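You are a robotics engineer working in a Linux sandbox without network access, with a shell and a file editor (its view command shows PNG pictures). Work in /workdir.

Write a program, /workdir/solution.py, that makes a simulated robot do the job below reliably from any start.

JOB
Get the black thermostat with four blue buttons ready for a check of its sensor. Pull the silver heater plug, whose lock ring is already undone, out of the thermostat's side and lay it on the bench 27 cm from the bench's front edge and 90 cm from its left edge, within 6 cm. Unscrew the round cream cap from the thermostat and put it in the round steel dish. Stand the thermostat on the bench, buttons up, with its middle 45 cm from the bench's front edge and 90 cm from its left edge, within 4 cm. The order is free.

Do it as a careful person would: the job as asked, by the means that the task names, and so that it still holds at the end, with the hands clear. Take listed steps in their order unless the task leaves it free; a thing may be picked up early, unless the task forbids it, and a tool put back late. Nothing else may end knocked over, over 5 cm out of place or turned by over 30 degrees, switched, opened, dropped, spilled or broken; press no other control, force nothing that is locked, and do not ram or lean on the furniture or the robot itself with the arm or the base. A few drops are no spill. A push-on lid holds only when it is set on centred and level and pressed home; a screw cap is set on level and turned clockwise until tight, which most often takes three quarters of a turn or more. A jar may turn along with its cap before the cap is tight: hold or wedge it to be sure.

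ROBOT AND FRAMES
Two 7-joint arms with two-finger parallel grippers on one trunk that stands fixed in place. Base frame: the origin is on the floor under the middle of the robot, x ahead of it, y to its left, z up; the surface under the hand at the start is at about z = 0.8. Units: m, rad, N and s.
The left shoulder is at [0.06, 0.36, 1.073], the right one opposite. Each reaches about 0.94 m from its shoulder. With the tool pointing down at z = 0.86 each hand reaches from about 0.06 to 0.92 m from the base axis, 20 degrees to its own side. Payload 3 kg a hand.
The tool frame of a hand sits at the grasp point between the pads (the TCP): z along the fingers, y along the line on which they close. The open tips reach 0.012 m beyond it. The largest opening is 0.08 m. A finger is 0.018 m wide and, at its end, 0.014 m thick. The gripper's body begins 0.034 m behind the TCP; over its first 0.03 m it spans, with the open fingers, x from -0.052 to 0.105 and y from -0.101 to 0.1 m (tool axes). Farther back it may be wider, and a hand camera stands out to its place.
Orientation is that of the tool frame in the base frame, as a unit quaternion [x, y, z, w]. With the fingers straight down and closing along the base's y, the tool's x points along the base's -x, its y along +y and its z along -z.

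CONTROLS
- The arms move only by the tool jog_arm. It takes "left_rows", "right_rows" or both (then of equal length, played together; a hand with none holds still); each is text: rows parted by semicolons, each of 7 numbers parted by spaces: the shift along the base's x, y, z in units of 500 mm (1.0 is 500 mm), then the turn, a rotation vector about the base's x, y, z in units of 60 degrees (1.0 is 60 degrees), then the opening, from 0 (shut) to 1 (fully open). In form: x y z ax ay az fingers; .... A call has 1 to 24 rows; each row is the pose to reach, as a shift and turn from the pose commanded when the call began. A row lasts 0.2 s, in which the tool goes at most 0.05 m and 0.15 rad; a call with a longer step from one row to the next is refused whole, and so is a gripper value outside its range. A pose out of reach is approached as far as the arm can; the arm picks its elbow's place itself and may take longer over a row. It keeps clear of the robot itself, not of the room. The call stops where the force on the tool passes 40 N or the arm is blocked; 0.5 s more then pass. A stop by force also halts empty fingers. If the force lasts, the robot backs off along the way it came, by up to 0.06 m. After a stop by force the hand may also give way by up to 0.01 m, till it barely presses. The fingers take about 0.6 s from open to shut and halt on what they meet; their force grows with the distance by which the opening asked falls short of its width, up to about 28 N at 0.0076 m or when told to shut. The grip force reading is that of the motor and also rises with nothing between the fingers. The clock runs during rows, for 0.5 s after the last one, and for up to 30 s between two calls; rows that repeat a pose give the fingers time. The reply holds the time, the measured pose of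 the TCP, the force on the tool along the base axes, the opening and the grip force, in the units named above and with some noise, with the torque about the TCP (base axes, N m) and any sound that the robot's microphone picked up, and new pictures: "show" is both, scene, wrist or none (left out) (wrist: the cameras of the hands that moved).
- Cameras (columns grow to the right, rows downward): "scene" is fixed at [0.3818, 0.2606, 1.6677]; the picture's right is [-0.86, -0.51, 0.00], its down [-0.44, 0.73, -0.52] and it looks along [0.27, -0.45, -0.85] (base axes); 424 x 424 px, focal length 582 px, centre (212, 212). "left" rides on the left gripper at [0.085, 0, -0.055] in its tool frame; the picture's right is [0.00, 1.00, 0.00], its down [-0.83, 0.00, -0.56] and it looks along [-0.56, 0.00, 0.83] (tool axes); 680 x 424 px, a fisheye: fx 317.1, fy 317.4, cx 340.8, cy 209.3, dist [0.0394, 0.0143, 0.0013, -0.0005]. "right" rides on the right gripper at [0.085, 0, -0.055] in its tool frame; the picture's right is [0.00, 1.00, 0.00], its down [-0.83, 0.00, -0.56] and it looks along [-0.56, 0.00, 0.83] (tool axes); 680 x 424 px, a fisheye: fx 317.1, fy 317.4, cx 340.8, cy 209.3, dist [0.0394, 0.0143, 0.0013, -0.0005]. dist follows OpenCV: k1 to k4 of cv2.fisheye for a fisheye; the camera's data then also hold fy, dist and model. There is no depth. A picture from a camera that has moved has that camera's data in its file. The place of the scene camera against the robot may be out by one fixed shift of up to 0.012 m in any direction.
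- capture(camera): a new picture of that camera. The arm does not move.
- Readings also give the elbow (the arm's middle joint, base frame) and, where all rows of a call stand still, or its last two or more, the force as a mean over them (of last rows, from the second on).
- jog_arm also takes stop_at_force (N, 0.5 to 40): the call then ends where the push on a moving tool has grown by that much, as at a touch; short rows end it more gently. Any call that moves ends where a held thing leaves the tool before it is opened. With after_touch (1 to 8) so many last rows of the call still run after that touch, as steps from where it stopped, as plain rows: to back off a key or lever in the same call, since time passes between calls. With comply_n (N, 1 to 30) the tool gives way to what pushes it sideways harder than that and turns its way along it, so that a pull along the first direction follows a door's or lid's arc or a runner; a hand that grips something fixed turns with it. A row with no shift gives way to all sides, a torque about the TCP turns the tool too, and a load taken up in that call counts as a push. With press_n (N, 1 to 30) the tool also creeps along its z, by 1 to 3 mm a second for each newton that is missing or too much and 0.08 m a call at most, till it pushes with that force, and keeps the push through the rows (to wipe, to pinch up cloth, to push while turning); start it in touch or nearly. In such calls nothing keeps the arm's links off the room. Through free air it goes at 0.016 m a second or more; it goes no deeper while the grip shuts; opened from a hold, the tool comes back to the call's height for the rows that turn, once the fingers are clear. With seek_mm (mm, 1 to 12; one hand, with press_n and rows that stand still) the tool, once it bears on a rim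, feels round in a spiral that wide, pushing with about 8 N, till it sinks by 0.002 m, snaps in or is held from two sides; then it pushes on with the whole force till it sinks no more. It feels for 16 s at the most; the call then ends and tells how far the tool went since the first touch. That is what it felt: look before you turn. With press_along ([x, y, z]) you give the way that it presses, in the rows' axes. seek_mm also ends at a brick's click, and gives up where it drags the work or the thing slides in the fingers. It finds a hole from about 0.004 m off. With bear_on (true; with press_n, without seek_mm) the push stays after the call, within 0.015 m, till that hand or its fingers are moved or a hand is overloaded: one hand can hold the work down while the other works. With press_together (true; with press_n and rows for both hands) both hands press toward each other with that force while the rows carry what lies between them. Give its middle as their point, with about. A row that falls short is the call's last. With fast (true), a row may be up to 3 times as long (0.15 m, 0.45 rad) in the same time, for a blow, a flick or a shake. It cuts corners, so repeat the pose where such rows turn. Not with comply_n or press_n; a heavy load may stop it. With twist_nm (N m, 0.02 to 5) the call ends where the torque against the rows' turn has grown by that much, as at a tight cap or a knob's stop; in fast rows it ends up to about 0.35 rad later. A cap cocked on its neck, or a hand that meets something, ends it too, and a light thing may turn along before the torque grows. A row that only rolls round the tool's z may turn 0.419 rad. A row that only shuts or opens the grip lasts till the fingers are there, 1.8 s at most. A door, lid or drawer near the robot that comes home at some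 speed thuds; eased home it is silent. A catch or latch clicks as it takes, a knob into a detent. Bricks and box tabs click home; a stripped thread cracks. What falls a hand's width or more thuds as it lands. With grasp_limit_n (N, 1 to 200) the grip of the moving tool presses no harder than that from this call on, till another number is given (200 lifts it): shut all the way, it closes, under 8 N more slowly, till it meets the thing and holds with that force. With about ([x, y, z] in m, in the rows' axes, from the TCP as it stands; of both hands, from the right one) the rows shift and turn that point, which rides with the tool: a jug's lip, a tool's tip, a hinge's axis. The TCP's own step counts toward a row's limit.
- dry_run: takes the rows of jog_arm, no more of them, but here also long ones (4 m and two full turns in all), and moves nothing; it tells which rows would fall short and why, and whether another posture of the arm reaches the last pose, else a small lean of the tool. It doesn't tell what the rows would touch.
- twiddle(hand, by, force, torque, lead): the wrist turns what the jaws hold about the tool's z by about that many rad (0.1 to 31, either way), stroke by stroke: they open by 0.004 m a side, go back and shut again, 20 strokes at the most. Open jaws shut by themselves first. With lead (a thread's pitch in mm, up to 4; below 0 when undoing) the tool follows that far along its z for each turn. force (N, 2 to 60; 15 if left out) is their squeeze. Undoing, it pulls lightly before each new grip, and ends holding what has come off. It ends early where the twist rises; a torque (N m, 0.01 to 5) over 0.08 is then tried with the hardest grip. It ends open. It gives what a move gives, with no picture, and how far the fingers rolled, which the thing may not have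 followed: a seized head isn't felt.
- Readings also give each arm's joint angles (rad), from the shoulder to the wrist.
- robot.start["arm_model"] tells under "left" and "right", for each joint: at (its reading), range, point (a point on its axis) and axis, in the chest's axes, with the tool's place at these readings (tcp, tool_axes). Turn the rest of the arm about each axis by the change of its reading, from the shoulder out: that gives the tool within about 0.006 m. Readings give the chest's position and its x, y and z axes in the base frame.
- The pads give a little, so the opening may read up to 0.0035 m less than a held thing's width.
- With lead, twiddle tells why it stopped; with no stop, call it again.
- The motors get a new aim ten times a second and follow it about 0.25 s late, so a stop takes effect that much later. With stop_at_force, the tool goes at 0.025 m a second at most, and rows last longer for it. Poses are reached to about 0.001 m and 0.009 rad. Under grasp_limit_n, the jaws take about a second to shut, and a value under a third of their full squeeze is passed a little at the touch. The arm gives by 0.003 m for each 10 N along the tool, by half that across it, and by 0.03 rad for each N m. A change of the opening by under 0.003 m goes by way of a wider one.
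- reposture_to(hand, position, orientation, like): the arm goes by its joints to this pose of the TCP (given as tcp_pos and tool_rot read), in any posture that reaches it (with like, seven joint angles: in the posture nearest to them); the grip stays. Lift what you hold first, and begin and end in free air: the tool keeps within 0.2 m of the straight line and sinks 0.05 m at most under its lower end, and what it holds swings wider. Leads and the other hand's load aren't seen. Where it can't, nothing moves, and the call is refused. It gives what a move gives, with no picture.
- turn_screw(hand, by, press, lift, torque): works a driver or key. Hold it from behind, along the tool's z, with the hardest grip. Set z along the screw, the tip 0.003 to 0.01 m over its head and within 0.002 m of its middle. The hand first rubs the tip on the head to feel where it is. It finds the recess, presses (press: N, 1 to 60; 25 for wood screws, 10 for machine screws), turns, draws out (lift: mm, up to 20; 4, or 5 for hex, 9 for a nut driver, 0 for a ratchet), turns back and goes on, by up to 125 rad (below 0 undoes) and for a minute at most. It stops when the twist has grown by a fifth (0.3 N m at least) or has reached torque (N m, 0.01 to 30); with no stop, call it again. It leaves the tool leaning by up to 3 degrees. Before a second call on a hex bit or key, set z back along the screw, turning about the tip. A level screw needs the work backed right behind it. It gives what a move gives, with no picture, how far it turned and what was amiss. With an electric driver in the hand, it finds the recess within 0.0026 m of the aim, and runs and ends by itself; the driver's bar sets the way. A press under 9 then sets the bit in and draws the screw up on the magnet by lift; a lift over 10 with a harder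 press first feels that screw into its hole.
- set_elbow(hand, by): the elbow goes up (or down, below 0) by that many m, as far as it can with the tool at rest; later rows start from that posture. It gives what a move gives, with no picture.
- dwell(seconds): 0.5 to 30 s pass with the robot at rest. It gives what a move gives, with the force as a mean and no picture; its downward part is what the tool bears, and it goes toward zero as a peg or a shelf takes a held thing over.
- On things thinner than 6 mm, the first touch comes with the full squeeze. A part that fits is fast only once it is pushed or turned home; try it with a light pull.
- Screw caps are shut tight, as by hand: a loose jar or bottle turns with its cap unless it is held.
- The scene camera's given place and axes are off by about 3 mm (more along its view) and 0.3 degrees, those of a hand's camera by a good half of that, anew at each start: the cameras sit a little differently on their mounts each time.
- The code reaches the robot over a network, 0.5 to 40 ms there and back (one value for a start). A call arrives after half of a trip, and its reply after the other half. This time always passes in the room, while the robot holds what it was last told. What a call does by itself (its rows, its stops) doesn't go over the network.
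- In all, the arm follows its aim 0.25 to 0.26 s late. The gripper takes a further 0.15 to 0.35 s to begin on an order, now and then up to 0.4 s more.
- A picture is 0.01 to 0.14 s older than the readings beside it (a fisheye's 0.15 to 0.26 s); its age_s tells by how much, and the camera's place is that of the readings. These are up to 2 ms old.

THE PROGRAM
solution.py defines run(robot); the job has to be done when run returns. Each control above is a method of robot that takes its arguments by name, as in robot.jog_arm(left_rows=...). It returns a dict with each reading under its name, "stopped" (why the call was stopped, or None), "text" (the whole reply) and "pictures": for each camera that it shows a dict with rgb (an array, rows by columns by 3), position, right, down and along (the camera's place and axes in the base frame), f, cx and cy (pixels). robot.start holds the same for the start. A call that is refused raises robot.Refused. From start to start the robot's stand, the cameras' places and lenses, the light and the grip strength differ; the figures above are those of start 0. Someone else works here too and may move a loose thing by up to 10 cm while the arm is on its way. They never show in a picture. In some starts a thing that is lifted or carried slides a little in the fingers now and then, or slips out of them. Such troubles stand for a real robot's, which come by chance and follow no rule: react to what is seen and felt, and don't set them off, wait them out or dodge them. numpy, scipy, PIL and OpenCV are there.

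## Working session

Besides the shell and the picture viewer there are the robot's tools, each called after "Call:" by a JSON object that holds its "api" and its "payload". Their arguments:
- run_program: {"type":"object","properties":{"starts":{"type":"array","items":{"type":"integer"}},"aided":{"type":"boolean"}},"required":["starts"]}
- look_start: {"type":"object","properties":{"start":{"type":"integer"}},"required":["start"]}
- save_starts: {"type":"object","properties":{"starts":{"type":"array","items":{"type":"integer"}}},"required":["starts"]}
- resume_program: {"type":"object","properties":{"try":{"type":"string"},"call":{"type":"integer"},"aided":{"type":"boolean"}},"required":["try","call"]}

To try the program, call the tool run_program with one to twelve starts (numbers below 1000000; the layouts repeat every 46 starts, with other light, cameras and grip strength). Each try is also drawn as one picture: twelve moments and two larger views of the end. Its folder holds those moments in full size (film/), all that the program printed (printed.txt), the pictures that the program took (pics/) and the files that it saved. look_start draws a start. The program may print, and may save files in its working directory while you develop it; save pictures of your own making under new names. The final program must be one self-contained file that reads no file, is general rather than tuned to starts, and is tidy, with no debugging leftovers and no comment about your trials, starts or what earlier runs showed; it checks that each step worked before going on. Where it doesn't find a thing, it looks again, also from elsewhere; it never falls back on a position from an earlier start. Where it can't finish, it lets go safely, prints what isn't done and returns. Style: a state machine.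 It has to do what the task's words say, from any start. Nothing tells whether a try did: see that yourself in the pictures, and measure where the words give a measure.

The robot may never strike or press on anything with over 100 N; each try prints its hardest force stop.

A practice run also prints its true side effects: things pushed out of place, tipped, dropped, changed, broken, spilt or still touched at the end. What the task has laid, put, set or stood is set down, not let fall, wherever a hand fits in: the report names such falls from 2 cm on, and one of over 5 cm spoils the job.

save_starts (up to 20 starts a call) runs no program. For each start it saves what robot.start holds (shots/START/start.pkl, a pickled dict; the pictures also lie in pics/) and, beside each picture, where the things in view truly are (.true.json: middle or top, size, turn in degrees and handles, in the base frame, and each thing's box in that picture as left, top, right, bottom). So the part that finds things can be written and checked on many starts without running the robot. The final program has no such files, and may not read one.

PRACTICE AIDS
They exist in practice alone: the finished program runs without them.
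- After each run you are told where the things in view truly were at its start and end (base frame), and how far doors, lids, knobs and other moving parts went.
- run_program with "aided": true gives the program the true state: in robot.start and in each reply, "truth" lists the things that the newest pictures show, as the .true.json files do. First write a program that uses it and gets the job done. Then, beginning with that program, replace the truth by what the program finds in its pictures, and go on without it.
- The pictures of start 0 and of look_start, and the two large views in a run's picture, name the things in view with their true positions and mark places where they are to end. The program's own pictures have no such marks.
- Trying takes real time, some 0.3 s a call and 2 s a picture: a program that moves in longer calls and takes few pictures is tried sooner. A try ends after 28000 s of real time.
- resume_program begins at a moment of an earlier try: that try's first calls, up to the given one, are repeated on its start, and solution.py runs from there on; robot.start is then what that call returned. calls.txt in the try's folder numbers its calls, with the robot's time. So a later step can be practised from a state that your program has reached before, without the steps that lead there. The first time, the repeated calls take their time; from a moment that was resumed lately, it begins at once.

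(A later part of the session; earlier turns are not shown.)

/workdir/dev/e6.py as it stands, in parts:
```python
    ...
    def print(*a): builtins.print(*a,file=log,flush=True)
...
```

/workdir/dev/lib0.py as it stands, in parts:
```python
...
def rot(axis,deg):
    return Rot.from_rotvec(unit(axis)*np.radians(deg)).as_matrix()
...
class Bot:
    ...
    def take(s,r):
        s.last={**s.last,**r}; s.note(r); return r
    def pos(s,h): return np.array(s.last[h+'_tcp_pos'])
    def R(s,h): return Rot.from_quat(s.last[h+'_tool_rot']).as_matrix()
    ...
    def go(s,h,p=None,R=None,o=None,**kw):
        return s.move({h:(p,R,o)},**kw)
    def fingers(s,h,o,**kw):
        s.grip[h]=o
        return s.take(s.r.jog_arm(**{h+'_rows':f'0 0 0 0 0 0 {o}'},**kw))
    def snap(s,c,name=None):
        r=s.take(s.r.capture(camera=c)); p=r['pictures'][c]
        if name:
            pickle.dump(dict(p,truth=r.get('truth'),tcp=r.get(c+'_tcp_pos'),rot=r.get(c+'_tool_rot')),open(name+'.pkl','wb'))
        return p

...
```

```bash
cd /workdir && sed -n 70,110p runs/012_start3/calls.txt | cut -c1-200; cat shots/3/pics/*scene*.true.json | head -c 6000
```

```text
70 99.4 s jog_arm
71 102.3 s jog_arm
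72 103.7 s jog_arm
73 104.4 s jog_arm
74 105.5 s jog_arm
75 108.2 s jog_arm
76 108.3 s capture
77 110.0 s jog_arm
78 112.9 s jog_arm
79 114.2 s jog_arm
80 114.9 s jog_arm
81 116.1 s jog_arm
82 118.8 s jog_arm
83 120.4 s jog_arm
84 123.3 s jog_arm
85 124.7 s jog_arm
86 126.0 s jog_arm
87 126.7 s jog_arm
88 127.8 s jog_arm
89 130.6 s jog_arm
90 132.2 s jog_arm
91 135.1 s jog_arm
92 136.5 s jog_arm
93 137.8 s jog_arm
94 138.5 s jog_arm
95 140.7 s jog_arm
96 143.4 s jog_arm
97 143.4 s capture
98 145.1 s jog_arm
99 148.8 s jog_arm
100 150.2 s jog_arm
101 151.0 s jog_arm
102 152.1 s jog_arm
103 154.9 s jog_arm
104 156.5 s jog_arm
105 160.2 s jog_arm
106 161.6 s jog_arm
107 162.9 s jog_arm
108 164.2 s jog_arm
109 164.9 s jog_arm
110 166.1 s jog_arm
{"time_s": 0.0, "things": [{"name": "heater plug", "centre": [0.764, -0.013, 0.832], "size": [0.013, 0.014, 0.029], "yaw": 104.0, "tilt": 90, "foot_top_z": [0.826, 0.839], "box": [171, 297, 188, 308]}, {"name": "sensor housing", "centre": [0.812, 0.051, 0.829], "moves": "slides", "axis": [1.0, 0.0, 0.0], "now": 0.0, "shut_open": [0.0, 0.0], "box": [200, 338, 228, 354]}, {"name": "thermostat", "centre": [0.77, 0.05, 0.828], "size": [0.094, 0.069, 0.057], "yaw": -90.0, "tilt": 0, "foot_top_z": [0.8, 0.857], "box": [185, 288, 257, 351]}, {"name": "fan lock ring", "centre": [0.715, -0.225, 0.808], "handles": [[0.715, -0.225, 0.808]], "moves": "turns", "axis": [0.09, -0.99, -0.08], "pivot": [0.715, -0.22, 0.808], "now": 360.0, "shut_open": [0.0, 360.0], "box": [62, 231, 70, 241]}, {"name": "nut", "centre": [0.522, 0.242, 0.818], "size": [0.019, 0.016, 0.008], "yaw": -90.0, "tilt": 0, "foot_top_z": [0.814, 0.822], "box": [374, 198, 387, 210]}, {"name": "nut", "centre": [0.548, 0.268, 0.818], "size": [0.019, 0.016, 0.008], "yaw": -70.0, "tilt":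 0, "foot_top_z": [0.814, 0.822], "box": [386, 218, 399, 229]}, {"name": "fan plug", "centre": [0.716, -0.236, 0.807], "size": [0.013, 0.014, 0.029], "yaw": 11.0, "tilt": 95, "foot_top_z": [0.796, 0.818], "box": [49, 230, 69, 239]}, {"name": "steel parts dish", "centre": [0.54, 0.25, 0.821], "size": [0.15, 0.146, 0.042], "yaw": -90.0, "tilt": 0, "foot_top_z": [0.8, 0.842], "box": [338, 166, 424, 261]}, {"name": "nut", "centre": [0.558, 0.236, 0.818], "size": [0.019, 0.016, 0.008], "yaw": -40.0, "tilt": 0, "foot_top_z": [0.814, 0.822], "box": [365, 218, 378, 230]}, {"name": "heater lock ring", "centre": [0.764, -0.002, 0.832], "handles": [[0.764, -0.002, 0.832]], "moves": "turns", "axis": [0.0, -1.0, 0.0], "pivot": [0.764, 0.003, 0.832], "now": 360.0, "shut_open": [0.0, 360.0], "box": [186, 300, 193, 311]}, {"name": "supply lead", "centre": [0.829, -0.009, 0.807], "corners": [[0.97, 0.21, 0.848], [0.943, 0.208, 0.838], [0.767, -0.174, 0.802], [0.796, -0.187, 0.802]], "top_z": 0.848, "box": [71, 275, 247, 424]}, {"name": "fan lead", "centre": [0.832, -0.432, 0.802], "corners": [[0.994, -0.441, 0.803], [0.717, -0.248, 0.806], [0.728, -0.417, 0.802], [0.954, -0.5, 0.802]], "top_z": 0.806, "box": [0, 219, 49, 234]}, {"name": "unit button", "centre": [0.965, -0.12, 0.858], "handles": [[0.965, -0.12, 0.861]], "moves": "slides", "axis": [0.0, 0.0, -1.0], "now": -0.0, "shut_open": [0.0, 0.002], "box": [59, 412, 73, 424]}, {"name": "heater lead", "centre": [0.745, 0.122, 0.805], "corners": [[0.795, 0.324, 0.808], [0.795, 0.324, 0.808], [0.722, -0.03, 0.808], [0.759, -0.036, 0.831]], "top_z": 0.832, "box": [167, 271, 390, 390]}, {"name": "fan rotor", "centre": [0.964, -0.349, 0.856], "moves": "turns", "axis": [-0.64, 0.77, 0.0], "pivot": [0.965, -0.35, 0.856], "now": -0.0, "shut_open":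 [0.0, 360.0]}, {"name": "sensor cap", "centre": [0.825, 0.051, 0.829], "size": [0.047, 0.047, 0.015], "yaw": -90.0, "tilt": 90, "foot_top_z": [0.806, 0.852], "box": [197, 346, 227, 362]}]}
```

```bash
cd /workdir && grep -l twiddle runs/*/solution.py; cat > dev/e8.py <<'EOF'
def run(robot):
    b=Bot(robot); b.snap('scene'); b.snap('right')
    b.grip['right']=0.75
    Z=[0,0,1]
    def tilted(edge,yaw,beta):
        T2=rot(Z,yaw)@rot([0,1,0],-beta); return np.array(edge)-T2@[-0.0345,0,0],T2
    c2,T2=tilted([0.63,0.05,0.8025],-68,38)
    cap=lambda X:c2+T2@[X,0.001,0.029]; ax=T2[:,0]
    def rep(tag):
        l=b.last; t=b.truth
        print(tag,'F',np.round(T2.T@l['right_force'],1),'M',np.round(T2.T@l['right_moment'],2),l['right_opening'],'p',np.round(1000*T2.T@(b.pos('right')-cap(0)),1),'c',np.round(1000*T2.T@(b.cmd['right'][0]-cap(0)),1),'cap',np.round(1000*T2.T@(np.array(t['sensor cap']['centre'])-t['thermostat']['centre'])),t['sensor cap']['yaw'],t['sensor cap']['tilt'])
    def side():
        F=np.array(b.last['right_force']); return F-ax*(F@ax)
    def step(d=0,roll=0,hold=3):
        s=side(); s=s*0.0003 if np.linalg.norm(s)>0.8 else 0*s
        b.go('right',b.cmd['right'][0]+ax*d+s,rot(ax,roll)@b.cmd['right'][1],hold=hold)
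    rep('start')
    b.fingers('right',0); step(); rep('shut')
    for k in range(4):
        step(0.0001,16); rep('turn')
    for k in range(9):
        step(0.0015); rep('pull')
        if np.dot(b.last['right_force'],ax)<-12: break
    b.snap('right','c2'); b.snap('left','c3'); rep('off')
EOF
cat dev/lib0.py dev/e8.py > solution.py
```

```text
(no output)
```

Call:
{"api": "resume_program", "payload": {"try": "runs/012_start3", "call": 89, "aided": true}}

```text
start 3: the program ran to its end; ended at 153 s after 19 calls; force stops 0; side effects: thermostat tipped; thermostat is still touched; sensor cap is still touched; picture: runs/014_start3/film.png
truly, at the start (base frame, m): heater plug middle [0.764, -0.013, 0.832], turned 104.0 degrees; sensor housing middle [0.812, 0.051, 0.829], slid to 0.0 (shut 0.0, open 0.0); thermostat middle [0.77, 0.05, 0.828], turned -90.0 degrees; fan lock ring middle [0.715, -0.225, 0.808], turned to 360.0 degrees (shut 0.0, open 360.0); nut middle [0.522, 0.242, 0.818], turned -90.0 degrees; nut middle [0.548, 0.268, 0.818], turned -70.0 degrees; fan plug middle [0.716, -0.236, 0.807], turned 11.0 degrees; steel parts dish middle [0.54, 0.25, 0.821], turned -90.0 degrees; nut middle [0.558, 0.236, 0.818], turned -40.0 degrees; heater lock ring middle [0.764, -0.002, 0.832], turned to 360.0 degrees (shut 0.0, open 360.0); supply lead middle [0.829, -0.009, 0.807]; fan lead middle [0.832, -0.432, 0.802]; unit button middle [0.965, -0.12, 0.858], slid to -0.0 (shut 0.0, open 0.002); heater lead middle [0.745, 0.122, 0.805]; fan rotor middle [0.964, -0.349, 0.856], turned to -0.0 degrees (shut 0.0, open 360.0); sensor cap middle [0.825, 0.051, 0.829], turned -90.0 degrees
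truly, at the end (base frame, m): heater plug middle [0.575, 0.018, 0.845], turned -64.0 degrees; sensor housing middle [0.649, 0.007, 0.874], slid to 0.0 (shut 0.0, open 0.0); thermostat middle [0.636, 0.036, 0.847], turned -156.0 degrees; work bench top [0.8, 0.05, 0.8], turned -90.0 degrees; sensor cap middle [0.655, -0.007, 0.886], turned 48.0 degrees; heater lock ring middle [0.585, 0.022, 0.845], turned to 360.0 degrees (shut 0.0, open 360.0); supply lead middle [0.738, 0.031, 0.812]; heater lead middle [0.671, 0.154, 0.806]; steel parts dish middle [0.54, 0.25, 0.821], turned -90.0 degrees; fan lock ring middle [0.715, -0.225, 0.808], turned to 360.0 degrees (shut 0.0, open 360.0); fan plug middle [0.716, -0.236, 0.807], turned 11.0 degrees; capacitor middle [0.9, 0.265, 0.807], turned -60.0 degrees; unit button middle [0.965, -0.12, 0.858], slid to -0.0 (shut 0.0, open 0.002); room thermometer middle [0.971, -0.121, 0.829], turned -102.0 degrees; terminal block middle [0.92, 0.295, 0.805], turned -78.0 degrees; socket switch middle [1.027, 0.15, 0.835], turned to 12.0 degrees (shut -12.0, open 12.0)
truly, parts that move: sensor housing slides from 0 (shut) to 0 (open) mm: 0 at the start, 0 to 0 on the way, 0 at the end; fan lock ring turns from 0 (shut) to 360 (open) degrees: 360 at the start, 360 to 360 on the way, 360 at the end; heater lock ring turns from 0 (shut) to 360 (open) degrees: 360 at the start, 360 to 360 on the way, 360 at the end; unit button slides from 0 (shut) to 2 (open) mm: -0 at the start, -0 to -0 on the way, -0 at the end; fan rotor turns from 0 (shut) to 360 (open) degrees: -0 at the start, -0 to -0 on the way, -0 at the end; socket switch turns from -12 (shut) to 12 (open) degrees: 12 at the start, 12 to 12 on the way, 12 at the end;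 output socket slides from 0 (shut) to 0 (open) mm: -0 at the start, -0 to -0 on the way, -0 at the end
start F [-0.4  0.2  0. ] M [ 0.01 -0.04 -0.01] 0.0601 p [58.1  2.  -2.4] c [58.1  2.  -2.4] cap [57.  1.  1.] 5.0 52
shut F [-0.1  0.1 -0.4] M [-0.   -0.01  0.03] 0.0455 p [58.1  2.2 -1.7] c [58.1  2.  -2.4] cap [57.  1.  1.] 5.0 52
turn F [ 1.5 -0.3  1.2] M [-0.03  0.04 -0.04] 0.0455 p [58.5  2.6 -1.5] c [58.2  2.  -2.4] cap [57.  1.  0.] 16.0 52
turn F [-0.5  0.2  0.4] M [ 0.02 -0.04 -0.  ] 0.0455 p [58.6  1.7 -1.6] c [58.3  2.  -2. ] cap [57.  1.  1.] 26.0 52
turn F [ 0.5 -0.1  1. ] M [-0.05 -0.04 -0.01] 0.0455 p [59.1  1.1 -1.1] c [58.4  2.  -2. ] cap [57.  1.  1.] 36.0 52
turn F [-0.4 -0.  -0.7] M [-0.03  0.01 -0.06] 0.0455 p [59.2  1.6 -0.5] c [58.5  1.9 -1.7] cap [58.  1.  2.] 48.0 52
pull F [-0.7  0.1 -2.1] M [-0.01  0.02 -0.03] 0.0455 p [60.3  1.8 -0.6] c [60.   1.9 -1.7] cap [59.  1.  1.] 48.0 52
pull F [0.1 0.7 0.8] M [ 0.02 -0.01  0.02] 0.0455 p [60.5  1.7 -1. ] c [61.5  2.  -2.3] cap [59.  2.  1.] 48.0 52
pull F [-3.5 -1.2  0.1] M [ 0.01 -0.01 -0.01] 0.0455 p [61.3  2.2 -1.1] c [63.   2.2 -2.1] cap [60.  1.  0.] 48.0 52
pull F [-5.8  1.5 -0.4] M [ 0.01  0.01 -0.02] 0.0455 p [62.4  1.1 -0.9] c [64.5  1.8 -2.1] cap [60.  2.  1.] 48.0 52
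pull F [-6.9  0.7 -0. ] M [0.02 0.04 0.04] 0.0455 p [63.2  1.5 -0.9] c [66.   2.3 -2.2] cap [60.  1.  0.] 48.0 52
pull F [-7.7 -0.4 -0.5] M [ 0.02  0.02 -0.01] 0.0455 p [64.   1.6 -0.9] c [67.5  2.3 -2.2] cap [60.  1.  1.] 48.0 52
pull F [-9.8  0.5  0.9] M [ 0.01  0.01 -0.01] 0.0455 p [64.9  0.9 -0.9] c [69.   2.3 -2.2] cap [61.  1.  2.] 48.0 52
pull F [-9.7 -0.9  0.5] M [-0.02  0.02  0.04] 0.0455 p [65.8  1.6 -0.8] c [70.5  2.4 -1.9] cap [60.  2.  1.] 48.0 52
pull F [-10.5   2.4  -0.8] M [ 0.02 -0.01 -0.03] 0.0455 p [66.8  0.9 -0.9] c [72.   2.1 -1.8] cap [61.  2.  2.] 48.0 52
off F [-10.5   2.4  -0.8] M [ 0.02 -0.01 -0.03] 0.0455 p [66.8  0.9 -0.9] c [72.   2.1 -1.8] cap [61.  2.  2.] 48.0 52
```

```bash
cd /workdir && ls runs/014_start3/pics runs/014_start3/film; cat mont.py; cat crop.py; python mont.py v/a.png 1 1.6 runs/014_start3/pics/*right.png runs/014_start3/pics/*left.png; python -c "
from PIL import Image; print(Image.open('v/a.png').size)"
```

```text
runs/014_start3/film:
00_128s.png
01_128s.png
02_131s.png
03_131s.png
04_131s.png
05_139s.png
06_139s.png
07_147s.png
08_147s.png
09_147s.png
10_153s.png
11_153s.png

runs/014_start3/pics:
113_scene.json
113_scene.png
114_right.json
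114_right.png
132_right.json
132_right.png
133_left.json
133_left.png
import sys,cv2,numpy as np
def mont(files,out,cols,scale=1.0):
    ims=[cv2.imread(f) for f in files]
    ims=[cv2.resize(i,None,fx=scale,fy=scale,interpolation=cv2.INTER_CUBIC if scale>1 else cv2.INTER_AREA) for i in ims]
    h=max(i.shape[0] for i in ims);w=max(i.shape[1] for i in ims)
    rows=(len(ims)+cols-1)//cols
    M=np.zeros((rows*h,cols*w,3),np.uint8)
    for k,i in enumerate(ims):
        M[k//cols*h:k//cols*h+i.shape[0],k%cols*w:k%cols*w+i.shape[1]]=i
    cv2.imwrite(out,M)
if __name__=='__main__':
    mont(sys.argv[4:],sys.argv[1],int(sys.argv[2]),float(sys.argv[3]))
import sys,cv2,pickle,numpy as np
f=sys.argv[1]
im=pickle.load(open(f,'rb'))['rgb'][:,:,::-1] if f.endswith('pkl') else cv2.imread(f)
x0,y0,x1,y1=map(int,sys.argv[3:7]); s=float(sys.argv[7])
cv2.imwrite(sys.argv[2],cv2.resize(im[y0:y1,x0:x1],None,fx=s,fy=s,interpolation=cv2.INTER_CUBIC))
(1088, 2034)
```

```bash
cd /workdir && python mont.py v/a.png 1 1.5 runs/014_start3/pics/132_right.png runs/014_start3/pics/133_left.png
```

```text
(no output)
```

View /workdir/v/a.png

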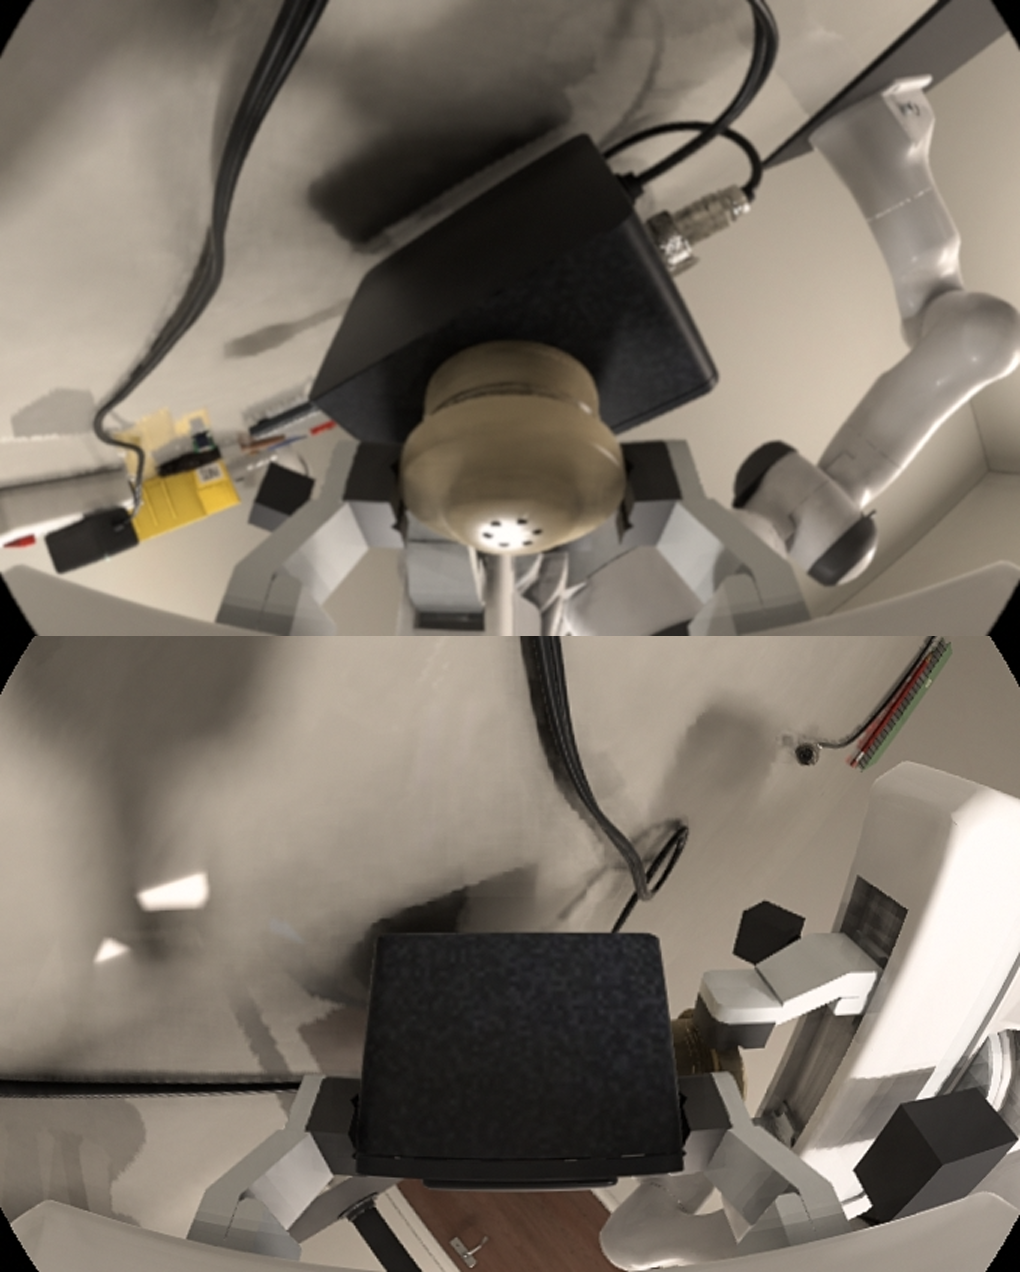

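```bash
cd /workdir && python crop.py runs/012_start3/u0.pkl v/1.png 230 190 450 400 3 && python crop.py runs/014_start3/c2.pkl v/2.png 230 190 450 400 3 && python crop.py runs/013_start3/c2.pkl v/3.png 230 110 450 400 3 && python crop.py runs/013_start3/c3.pkl v/4.png 420 150 640 360 3 && python mont.py v/a.png 2 1 v/1.png v/2.png v/3.png v/4.png
```

```text
(no output)
```

View /workdir/v/a.png

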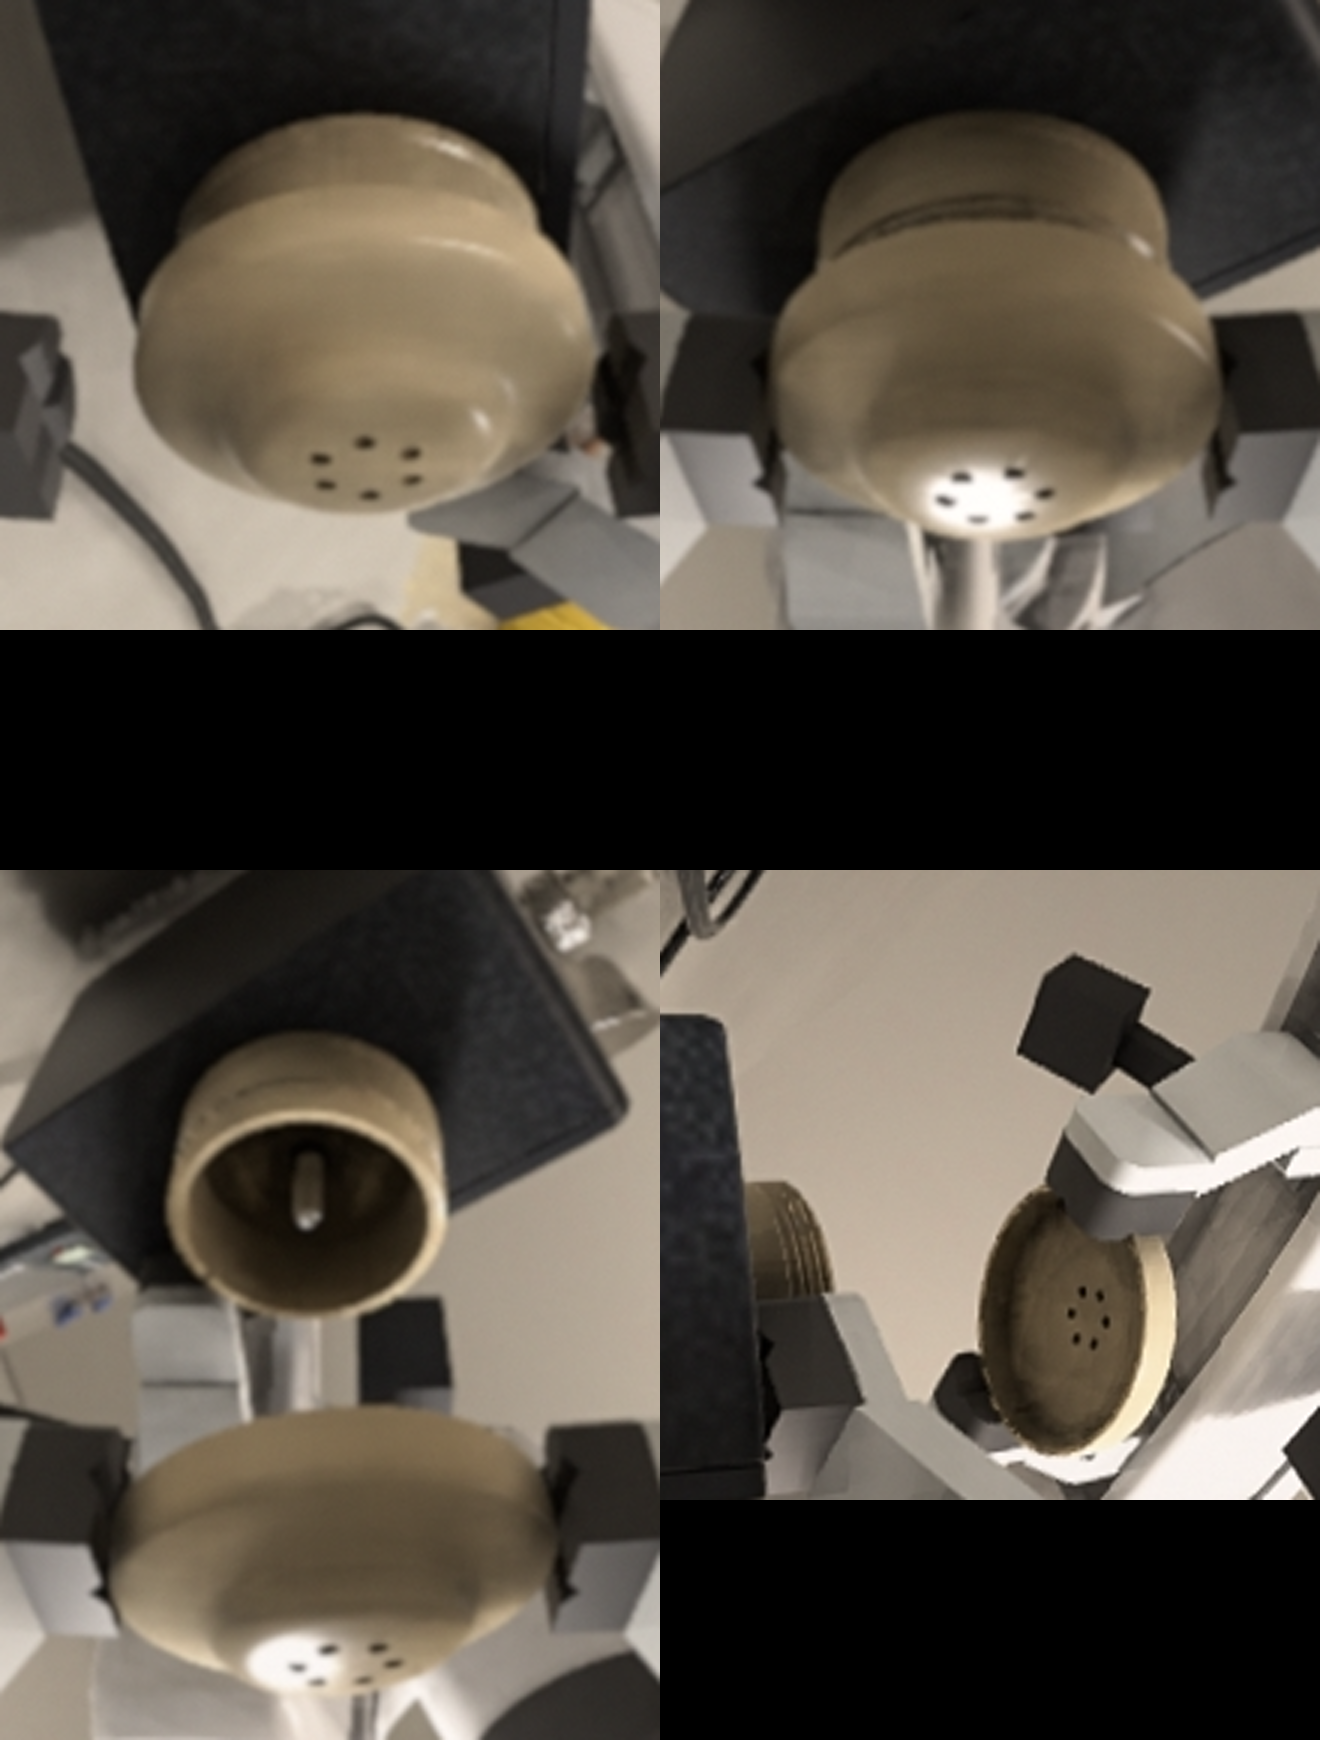

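```bash
cd /workdir && cat > dev/e9.py <<'EOF'
def run(robot):
    b=Bot(robot); b.snap('scene'); b.snap('right')
    b.grip['right']=0.75
    Z=[0,0,1]
    def tilted(edge,yaw,beta):
        T2=rot(Z,yaw)@rot([0,1,0],-beta); return np.array(edge)-T2@[-0.0345,0,0],T2
    c2,T2=tilted([0.63,0.05,0.8025],-68,38)
    cap=lambda X:c2+T2@[X,0.001,0.029]; ax=T2[:,0]
    l0=b.pos('left')
    def rep(tag):
        l=b.last; t=b.truth
        print(tag,'F',np.round(T2.T@l['right_force'],1),'M',np.round(T2.T@l['right_moment'],2),l['right_opening'],'p',np.round(1000*T2.T@(b.pos('right')-cap(0)),1),'L',np.round(1000*T2.T@(b.pos('left')-l0),1),'cap',np.round(1000*T2.T@(np.array(t['sensor cap']['centre'])-t['thermostat']['centre'])),t['sensor cap']['yaw'],t['sensor cap']['tilt'])
    def side():
        F=np.array(b.last['right_force']); return F-ax*(F@ax)
    def step(d=0,roll=0,hold=3,lat=None):
        s=side(); s=s*0.0003 if np.linalg.norm(s)>0.8 else 0*s
        if lat is not None: s=T2@[0,*lat]
        b.go('right',b.cmd['right'][0]+ax*d+s,rot(ax,roll)@b.cmd['right'][1],hold=hold)
    b.fingers('right',0)
    step(0.0004,64); rep('turn')
    step(0.002); rep('pull')
    for lat in ((0.003,0),(-0.006,0),(0.003,0.003),(0,-0.006),(0,0.003)):
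        step(lat=lat); rep('lat')
    step(0.004); rep('pull')
    for r in (-20,-20,-20,20,20,20):
        step(0,r); rep(f'roll{r}')
    for k in range(9):
        step(0.003); rep('pull')
        if np.dot(b.last['right_force'],ax)<-20: break
    b.snap('right','c2'); b.snap('left','c3'); rep('off')
EOF
cat dev/lib0.py dev/e9.py > solution.py
```

```text
(no output)
```

Call:
{"api": "resume_program", "payload": {"try": "runs/012_start3", "call": 89, "aided": true}}

```text
start 3: the program ran to its end; ended at 167 s after 28 calls; force stops 0; side effects: thermostat tipped; thermostat is still touched; sensor cap is still touched; picture: runs/015_start3/film.png
truly, at the start (base frame, m): heater plug middle [0.764, -0.013, 0.832], turned 104.0 degrees; sensor housing middle [0.812, 0.051, 0.829], slid to 0.0 (shut 0.0, open 0.0); thermostat middle [0.77, 0.05, 0.828], turned -90.0 degrees; fan lock ring middle [0.715, -0.225, 0.808], turned to 360.0 degrees (shut 0.0, open 360.0); nut middle [0.522, 0.242, 0.818], turned -90.0 degrees; nut middle [0.548, 0.268, 0.818], turned -70.0 degrees; fan plug middle [0.716, -0.236, 0.807], turned 11.0 degrees; steel parts dish middle [0.54, 0.25, 0.821], turned -90.0 degrees; nut middle [0.558, 0.236, 0.818], turned -40.0 degrees; heater lock ring middle [0.764, -0.002, 0.832], turned to 360.0 degrees (shut 0.0, open 360.0); supply lead middle [0.829, -0.009, 0.807]; fan lead middle [0.832, -0.432, 0.802]; unit button middle [0.965, -0.12, 0.858], slid to -0.0 (shut 0.0, open 0.002); heater lead middle [0.745, 0.122, 0.805]; fan rotor middle [0.964, -0.349, 0.856], turned to -0.0 degrees (shut 0.0, open 360.0); sensor cap middle [0.825, 0.051, 0.829], turned -90.0 degrees
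truly, at the end (base frame, m): heater plug middle [0.576, 0.02, 0.842], turned -62.0 degrees; sensor housing middle [0.649, 0.01, 0.872], slid to 0.0 (shut 0.0, open 0.0); thermostat middle [0.636, 0.039, 0.845], turned -155.0 degrees; work bench top [0.8, 0.05, 0.8], turned -90.0 degrees; sensor cap middle [0.662, -0.024, 0.899], turned 45.0 degrees; output socket middle [0.589, 0.026, 0.843], slid to -0.0 (shut 0.0, open 0.0); heater lock ring middle [0.586, 0.024, 0.843], turned to 360.0 degrees (shut 0.0, open 360.0); supply lead middle [0.739, 0.032, 0.811]; heater lead middle [0.671, 0.155, 0.806]; fan lock ring middle [0.715, -0.225, 0.808], turned to 360.0 degrees (shut 0.0, open 360.0); steel parts dish middle [0.54, 0.25, 0.821], turned -90.0 degrees; fan plug middle [0.716, -0.236, 0.807], turned 11.0 degrees; capacitor middle [0.9, 0.265, 0.807], turned -60.0 degrees; unit button middle [0.965, -0.12, 0.858], slid to -0.0 (shut 0.0, open 0.002); room thermometer middle [0.971, -0.121, 0.829], turned -102.0 degrees; terminal block middle [0.92, 0.295, 0.805], turned -78.0 degrees
truly, parts that move: sensor housing slides from 0 (shut) to 0 (open) mm: 0 at the start, 0 to 0 on the way, 0 at the end; fan lock ring turns from 0 (shut) to 360 (open) degrees: 360 at the start, 360 to 360 on the way, 360 at the end; heater lock ring turns from 0 (shut) to 360 (open) degrees: 360 at the start, 360 to 360 on the way, 360 at the end; unit button slides from 0 (shut) to 2 (open) mm: -0 at the start, -0 to -0 on the way, -0 at the end; fan rotor turns from 0 (shut) to 360 (open) degrees: -0 at the start, -0 to -0 on the way, -0 at the end; socket switch turns from -12 (shut) to 12 (open) degrees: 12 at the start, 12 to 12 on the way, 12 at the end; output socket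 slides from 0 (shut) to 0 (open) mm: -0 at the start, -0 to -0 on the way, -0 at the end
02] 0.0455 p [60.3  4.4 -1.1] L [-0.5  2.2  0.2] cap [59.  2.  1.] 48.0 52
lat F [-1.1  1.3  1.4] M [-0.02 -0.02 -0.02] 0.0455 p [61.4  0.2 -1.8] L [ 1.  -1.2 -0.8] cap [60.  2.  0.] 47.0 52
lat F [-0.8  0.1 -3. ] M [ 0.01 -0.06  0.02] 0.0455 p [60.7  2.3  0.2] L [0.3 0.7 0.8] cap [60.  1.  1.] 47.0 52
lat F [-0.8 -1.4  3.2] M [-0.    0.04  0.04] 0.0455 p [61.   2.1 -1.7] L [ 0.6  0.2 -0.5] cap [60.  1.  0.] 47.0 52
lat F [-0.3 -1.1  0.7] M [ 0.    0.01 -0.02] 0.0455 p [60.7  1.9 -1.1] L [ 0.2  0.2 -0. ] cap [59.  2.  1.] 47.0 52
pull F [-3.4 -0.1 -0.3] M [-0.   -0.05 -0.04] 0.0455 p [61.7  1.4 -1. ] L [ 1.2 -0.1 -0.2] cap [60.  2.  2.] 47.0 52
roll-20 F [-3.6 -5.4  3.9] M [0.26 0.04 0.05] 0.0458 p [61.9 -0.3  1.6] L [ 0.5  1.4 -1.2] cap [60.  2.  0.] 37.0 53
roll-20 F [-2.7 -2.6  3. ] M [ 0.25  0.09 -0.  ] 0.0451 p [62.5 -1.   2.2] L [ 0.1  0.8 -1.3] cap [60.  2.  0.] 35.0 52
roll-20 F [-3.4 -2.7  6.7] M [0.24 0.12 0.  ] 0.0456 p [63.2 -1.2  4.6] L [ 0.3 -0.4 -2.4] cap [61.  2. -1.] 28.0 52
roll20 F [-3.8  1.7 -4.8] M [-0.17 -0.05 -0.02] 0.0456 p [63.7 -1.4  1.6] L [ 0.9 -0.2  0.9] cap [60.  1.  1.] 36.0 52
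roll20 F [-3.2  1.6 -7.6] M [-0.29 -0.11 -0.02] 0.0456 p [65.  -0.7 -1.8] L [1.4 0.7 2.4] cap [61.  1.  2.] 44.0 52
roll20 F [-2.3  3.4 -4.4] M [-0.13 -0.03 -0.03] 0.0456 p [65.9  0.3 -1.4] L [ 1.6 -0.1  1.9] cap [60.  2.  1.] 46.0 52
pull F [-5.7  2.  -2.4] M [-0.   -0.05  0.  ] 0.0456 p [66.6  0.2 -2.4] L [ 2.1 -0.3  1.4] cap [60.  1.  1.] 46.0 52
pull F [-6.2  1.8 -2. ] M [ 0.03 -0.01 -0.02] 0.0456 p [67.4  0.  -2.8] L [ 3.  -0.7  1. ] cap [60.  1.  1.] 46.0 52
pull F [-0.4 -0.  -0.2] M [-0.04 -0.01 -0.03] 0.0456 p [76.8  1.5 -2.2] L [1.  0.5 1.3] cap [72.  1.  2.] 45.0 53
pull F [ 0.3 -0.4  0.3] M [ 0.01 -0.01  0.03] 0.0456 p [77.4  1.3 -3.4] L [1.2 0.5 1.4] cap [72.  1.  1.] 45.0 53
pull F [-0.5 -0.1  0.1] M [0.03 0.02 0.  ] 0.0456 p [80.4  0.8 -2.9] L [1.2 0.5 1.4] cap [75.  1.  1.] 45.0 53
pull F [-0.1 -0.   0.3] M [ 0.   -0.01  0.02] 0.0456 p [83.3  1.4 -3.4] L [1.2 0.5 1.4] cap [79.  1.  1.] 45.0 53
pull F [-0.1  0.1  0.6] M [-0.02 -0.02 -0.02] 0.0456 p [86.2  0.6 -3.9] L [1.1 0.5 1.4] cap [81.  0.  0.] 45.0 53
pull F [0.1 0.5 0. ] M [ 0.05 -0.03 -0.01] 0.0456 p [89.1  0.1 -3.5] L [1.1 0.5 1.4] cap [84.  0.  0.] 45.0 53
pull F [ 0.1 -0.1 -0.5] M [ 0.02 -0.01 -0.03] 0.0456 p [91.8  0.9 -3.3] L [1.1 0.5 1.4] cap [87.  1.  1.] 45.0 53
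off F [ 0.1 -0.1 -0.5] M [ 0.02 -0.01 -0.03] 0.0456 p [91.8  0.9 -3.3] L [1.1 0.5 1.4] cap [87.  1.  1.] 45.0 53
```

```bash
cd /workdir && cat > dev/e10.py <<'EOF'
def run(robot):
    b=Bot(robot); b.snap('scene'); b.snap('right')
    b.grip['right']=0.75
    Z=[0,0,1]
    def tilted(edge,yaw,beta):
        T2=rot(Z,yaw)@rot([0,1,0],-beta); return np.array(edge)-T2@[-0.0345,0,0],T2
    c2,T2=tilted([0.63,0.05,0.8025],-68,38)
    cap=lambda X:c2+T2@[X,0.001,0.029]; ax=T2[:,0]
    l0=b.pos('left')
    def rep(tag):
        l=b.last; t=b.truth
        print(tag,'F',np.round(T2.T@l['right_force'],1),'M',np.round(T2.T@l['right_moment'],2),l['right_opening'],'p',np.round(1000*T2.T@(b.pos('right')-cap(0)),1),'L',np.round(1000*T2.T@(b.pos('left')-t['thermostat']['centre']),1),'cap',np.round(1000*T2.T@(np.array(t['sensor cap']['centre'])-t['thermostat']['centre'])),t['sensor cap']['yaw'],t['sensor cap']['tilt'])
    def side():
        F=np.array(b.last['right_force']); return F-ax*(F@ax)
    def step(d=0,roll=0,hold=3,lat=None):
        s=side(); s=s*0.0003 if np.linalg.norm(s)>0.8 else 0*s
        if lat is not None: s=T2@[0,*lat]
        b.go('right',b.cmd['right'][0]+ax*d+s,rot(ax,roll)@b.cmd['right'][1],hold=hold)
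    b.fingers('right',0); rep('shut')
    b.fingers('left',0.95); b.go('left',b.cmd['left'][0]+T2@[0,0.006,0.002],hold=2); b.fingers('left',0); step(); rep('regrip')
    step(0.0004,64); rep('turn')
    for k in range(6):
        step(0.002); rep('pull')
        if np.dot(b.last['right_force'],ax)<-10: break
    b.snap('right','c2'); b.snap('left','c3'); rep('off')
EOF
cat dev/lib0.py dev/e10.py > solution.py
```

```text
(no output)
```

Call:
{"api": "resume_program", "payload": {"try": "runs/012_start3", "call": 89, "aided": true}}

```text
start 3: the program ran to its end; ended at 149 s after 16 calls; force stops 0; side effects: thermostat tipped; thermostat is still touched; sensor cap is still touched; picture: runs/016_start3/film.png
truly, at the start (base frame, m): heater plug middle [0.764, -0.013, 0.832], turned 104.0 degrees; sensor housing middle [0.812, 0.051, 0.829], slid to 0.0 (shut 0.0, open 0.0); thermostat middle [0.77, 0.05, 0.828], turned -90.0 degrees; fan lock ring middle [0.715, -0.225, 0.808], turned to 360.0 degrees (shut 0.0, open 360.0); nut middle [0.522, 0.242, 0.818], turned -90.0 degrees; nut middle [0.548, 0.268, 0.818], turned -70.0 degrees; fan plug middle [0.716, -0.236, 0.807], turned 11.0 degrees; steel parts dish middle [0.54, 0.25, 0.821], turned -90.0 degrees; nut middle [0.558, 0.236, 0.818], turned -40.0 degrees; heater lock ring middle [0.764, -0.002, 0.832], turned to 360.0 degrees (shut 0.0, open 360.0); supply lead middle [0.829, -0.009, 0.807]; fan lead middle [0.832, -0.432, 0.802]; unit button middle [0.965, -0.12, 0.858], slid to -0.0 (shut 0.0, open 0.002); heater lead middle [0.745, 0.122, 0.805]; fan rotor middle [0.964, -0.349, 0.856], turned to -0.0 degrees (shut 0.0, open 360.0); sensor cap middle [0.825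, 0.051, 0.829], turned -90.0 degrees
truly, at the end (base frame, m): heater plug middle [0.576, 0.018, 0.845], turned -64.0 degrees; sensor housing middle [0.65, 0.008, 0.873], slid to 0.0 (shut 0.0, open 0.0); thermostat middle [0.636, 0.037, 0.847], turned -156.0 degrees; work bench top [0.8, 0.05, 0.8], turned -90.0 degrees; sensor cap middle [0.655, -0.006, 0.885], turned 48.0 degrees; output socket middle [0.589, 0.024, 0.845], slid to -0.0 (shut 0.0, open 0.0); heater lock ring middle [0.586, 0.023, 0.845], turned to 360.0 degrees (shut 0.0, open 360.0); supply lead middle [0.738, 0.031, 0.812]; heater lead middle [0.671, 0.154, 0.806]; steel parts dish middle [0.54, 0.25, 0.821], turned -90.0 degrees; fan lock ring middle [0.715, -0.225, 0.808], turned to 360.0 degrees (shut 0.0, open 360.0); fan plug middle [0.716, -0.236, 0.807], turned 11.0 degrees; capacitor middle [0.9, 0.265, 0.807], turned -60.0 degrees; unit button middle [0.965, -0.12, 0.858], slid to -0.0 (shut 0.0, open 0.002); room thermometer middle [0.971, -0.121, 0.829], turned -102.0 degrees; terminal block middle [0.92, 0.295, 0.805], turned -78.0 degrees
truly, parts that move: sensor housing slides from 0 (shut) to 0 (open) mm: 0 at the start, 0 to 0 on the way, 0 at the end; fan lock ring turns from 0 (shut) to 360 (open) degrees: 360 at the start, 360 to 360 on the way, 360 at the end; heater lock ring turns from 0 (shut) to 360 (open) degrees: 360 at the start, 360 to 360 on the way, 360 at the end; unit button slides from 0 (shut) to 2 (open) mm: -0 at the start, -0 to -0 on the way, -0 at the end; fan rotor turns from 0 (shut) to 360 (open) degrees: -0 at the start, -0 to -0 on the way, -0 at the end; socket switch turns from -12 (shut) to 12 (open) degrees: 12 at the start, 12 to 12 on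 the way, 12 at the end; output socket slides from 0 (shut) to 0 (open) mm: -0 at the start, -0 to -0 on the way, -0 at the end
shut F [ 0.1 -0.1  0.4] M [0.   0.03 0.04] 0.0455 p [58.1  2.2 -1.7] L [-0.6 37.3 18.9] cap [57.  1.  1.] 5.0 52
regrip F [-0.3 -0.1 -0.4] M [-0.07  0.01 -0.02] 0.0455 p [58.1  2.3 -1.8] L [-0.5 43.2 20.7] cap [57.  1.  0.] 5.0 52
turn F [ 0.3  0.1 -0.1] M [-0.01 -0.    0.02] 0.0455 p [59.7  1.5 -1.4] L [-0.5 43.  20.6] cap [58.  1.  0.] 48.0 52
pull F [-1.7  2.2 -0.7] M [ 0.05 -0.    0.01] 0.0455 p [60.8  1.6 -1.2] L [-0.4 43.  20.7] cap [59.  2.  1.] 48.0 52
pull F [-3.  -0.2 -0.4] M [-0.02  0.02  0.  ] 0.0455 p [61.2  2.1 -1.6] L [-0.3 42.4 20.5] cap [60.  1.  0.] 48.0 52
pull F [-4.9  0.3 -1.1] M [ 0.04  0.02 -0.02] 0.0455 p [62.   2.3 -1.1] L [-0.6 43.  21.4] cap [60.  2.  2.] 48.0 52
pull F [-6.1  0.3 -1.1] M [0.   0.01 0.04] 0.0455 p [63.2  2.  -1.5] L [-1.1 42.8 21.1] cap [59.  2.  1.] 48.0 52
pull F [-8.1 -0.2  0.4] M [-0.    0.04  0.  ] 0.0455 p [64.2  1.9 -1.9] L [-0.5 42.6 20.5] cap [60.  2.  0.] 48.0 52
pull F [-9.4  0.6 -0.3] M [-0.02  0.03  0.01] 0.0455 p [65.5  2.1 -1.3] L [-1.  43.  20.6] cap [60.  2.  1.] 48.0 52
off F [-9.4  0.6 -0.3] M [-0.02  0.03  0.01] 0.0455 p [65.5  2.1 -1.3] L [-1.  43.  20.6] cap [60.  2.  1.] 48.0 52
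```

```bash
cd /workdir && cat > dev/e11.py <<'EOF'
def run(robot):
    b=Bot(robot); b.snap('scene'); b.snap('right')
    b.grip['right']=0.75
    Z=[0,0,1]
    def tilted(edge,yaw,beta):
        T2=rot(Z,yaw)@rot([0,1,0],-beta); return np.array(edge)-T2@[-0.0345,0,0],T2
    c2,T2=tilted([0.63,0.05,0.8025],-68,38)
    cap=lambda X:c2+T2@[X,0.001,0.029]; ax=T2[:,0]
    l0=b.pos('left'); R0=b.R('right')
    def rep(tag):
        l=b.last; t=b.truth
        print(tag,'F',np.round(T2.T@l['right_force'],1),'M',np.round(T2.T@l['right_moment'],2),l['right_opening'],'p',np.round(1000*T2.T@(b.pos('right')-cap(0)),1),'r',np.round(np.degrees(Rot.from_matrix(b.R('right')@R0.T).as_rotvec()@ax)),'L',np.round(1000*(b.pos('left')-l0)@ax,1),'cap',np.round(1000*T2.T@(np.array(t['sensor cap']['centre'])-t['thermostat']['centre'])),t['sensor cap']['yaw'],t['sensor cap']['tilt'])
    def side():
        F=np.array(b.last['right_force']); return F-ax*(F@ax)
    def step(d=0,roll=0,hold=3,lat=None,**kw):
        s=side(); s=s*0.0003 if np.linalg.norm(s)>0.8 else 0*s
        if lat is not None: s=T2@[0,*lat]
        b.go('right',b.cmd['right'][0]+ax*d+s,rot(ax,roll)@b.cmd['right'][1],hold=hold,**kw)
    if MODE=='A':
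        for k in range(4):
            b.fingers('right',0); step(0.0004,64); rep('turn')
            if k<3: b.fingers('right',0.75); step(0,-64,hold=1,lat=(0,0)); rep('back')
        for k in range(6):
            step(0.003); rep('pull')
    if MODE=='B':
        b.fingers('right',0); step(0.0004,64); rep('turn')
        step(0.025); rep('pull')
    if MODE=='D':
        for k in range(3):
            r=b.take(robot.twiddle(hand='right',by=-1.0,force=28,lead=-1.5)); print(r['text'][:260].replace('\n',' ')); b.snap('right'); rep('tw')
    b.snap('right','c2'); b.snap('left','c3'); rep('off')
EOF
(cat dev/lib0.py; echo "MODE='A'"; cat dev/e11.py) > solution.py
```

```text
(no output)
```

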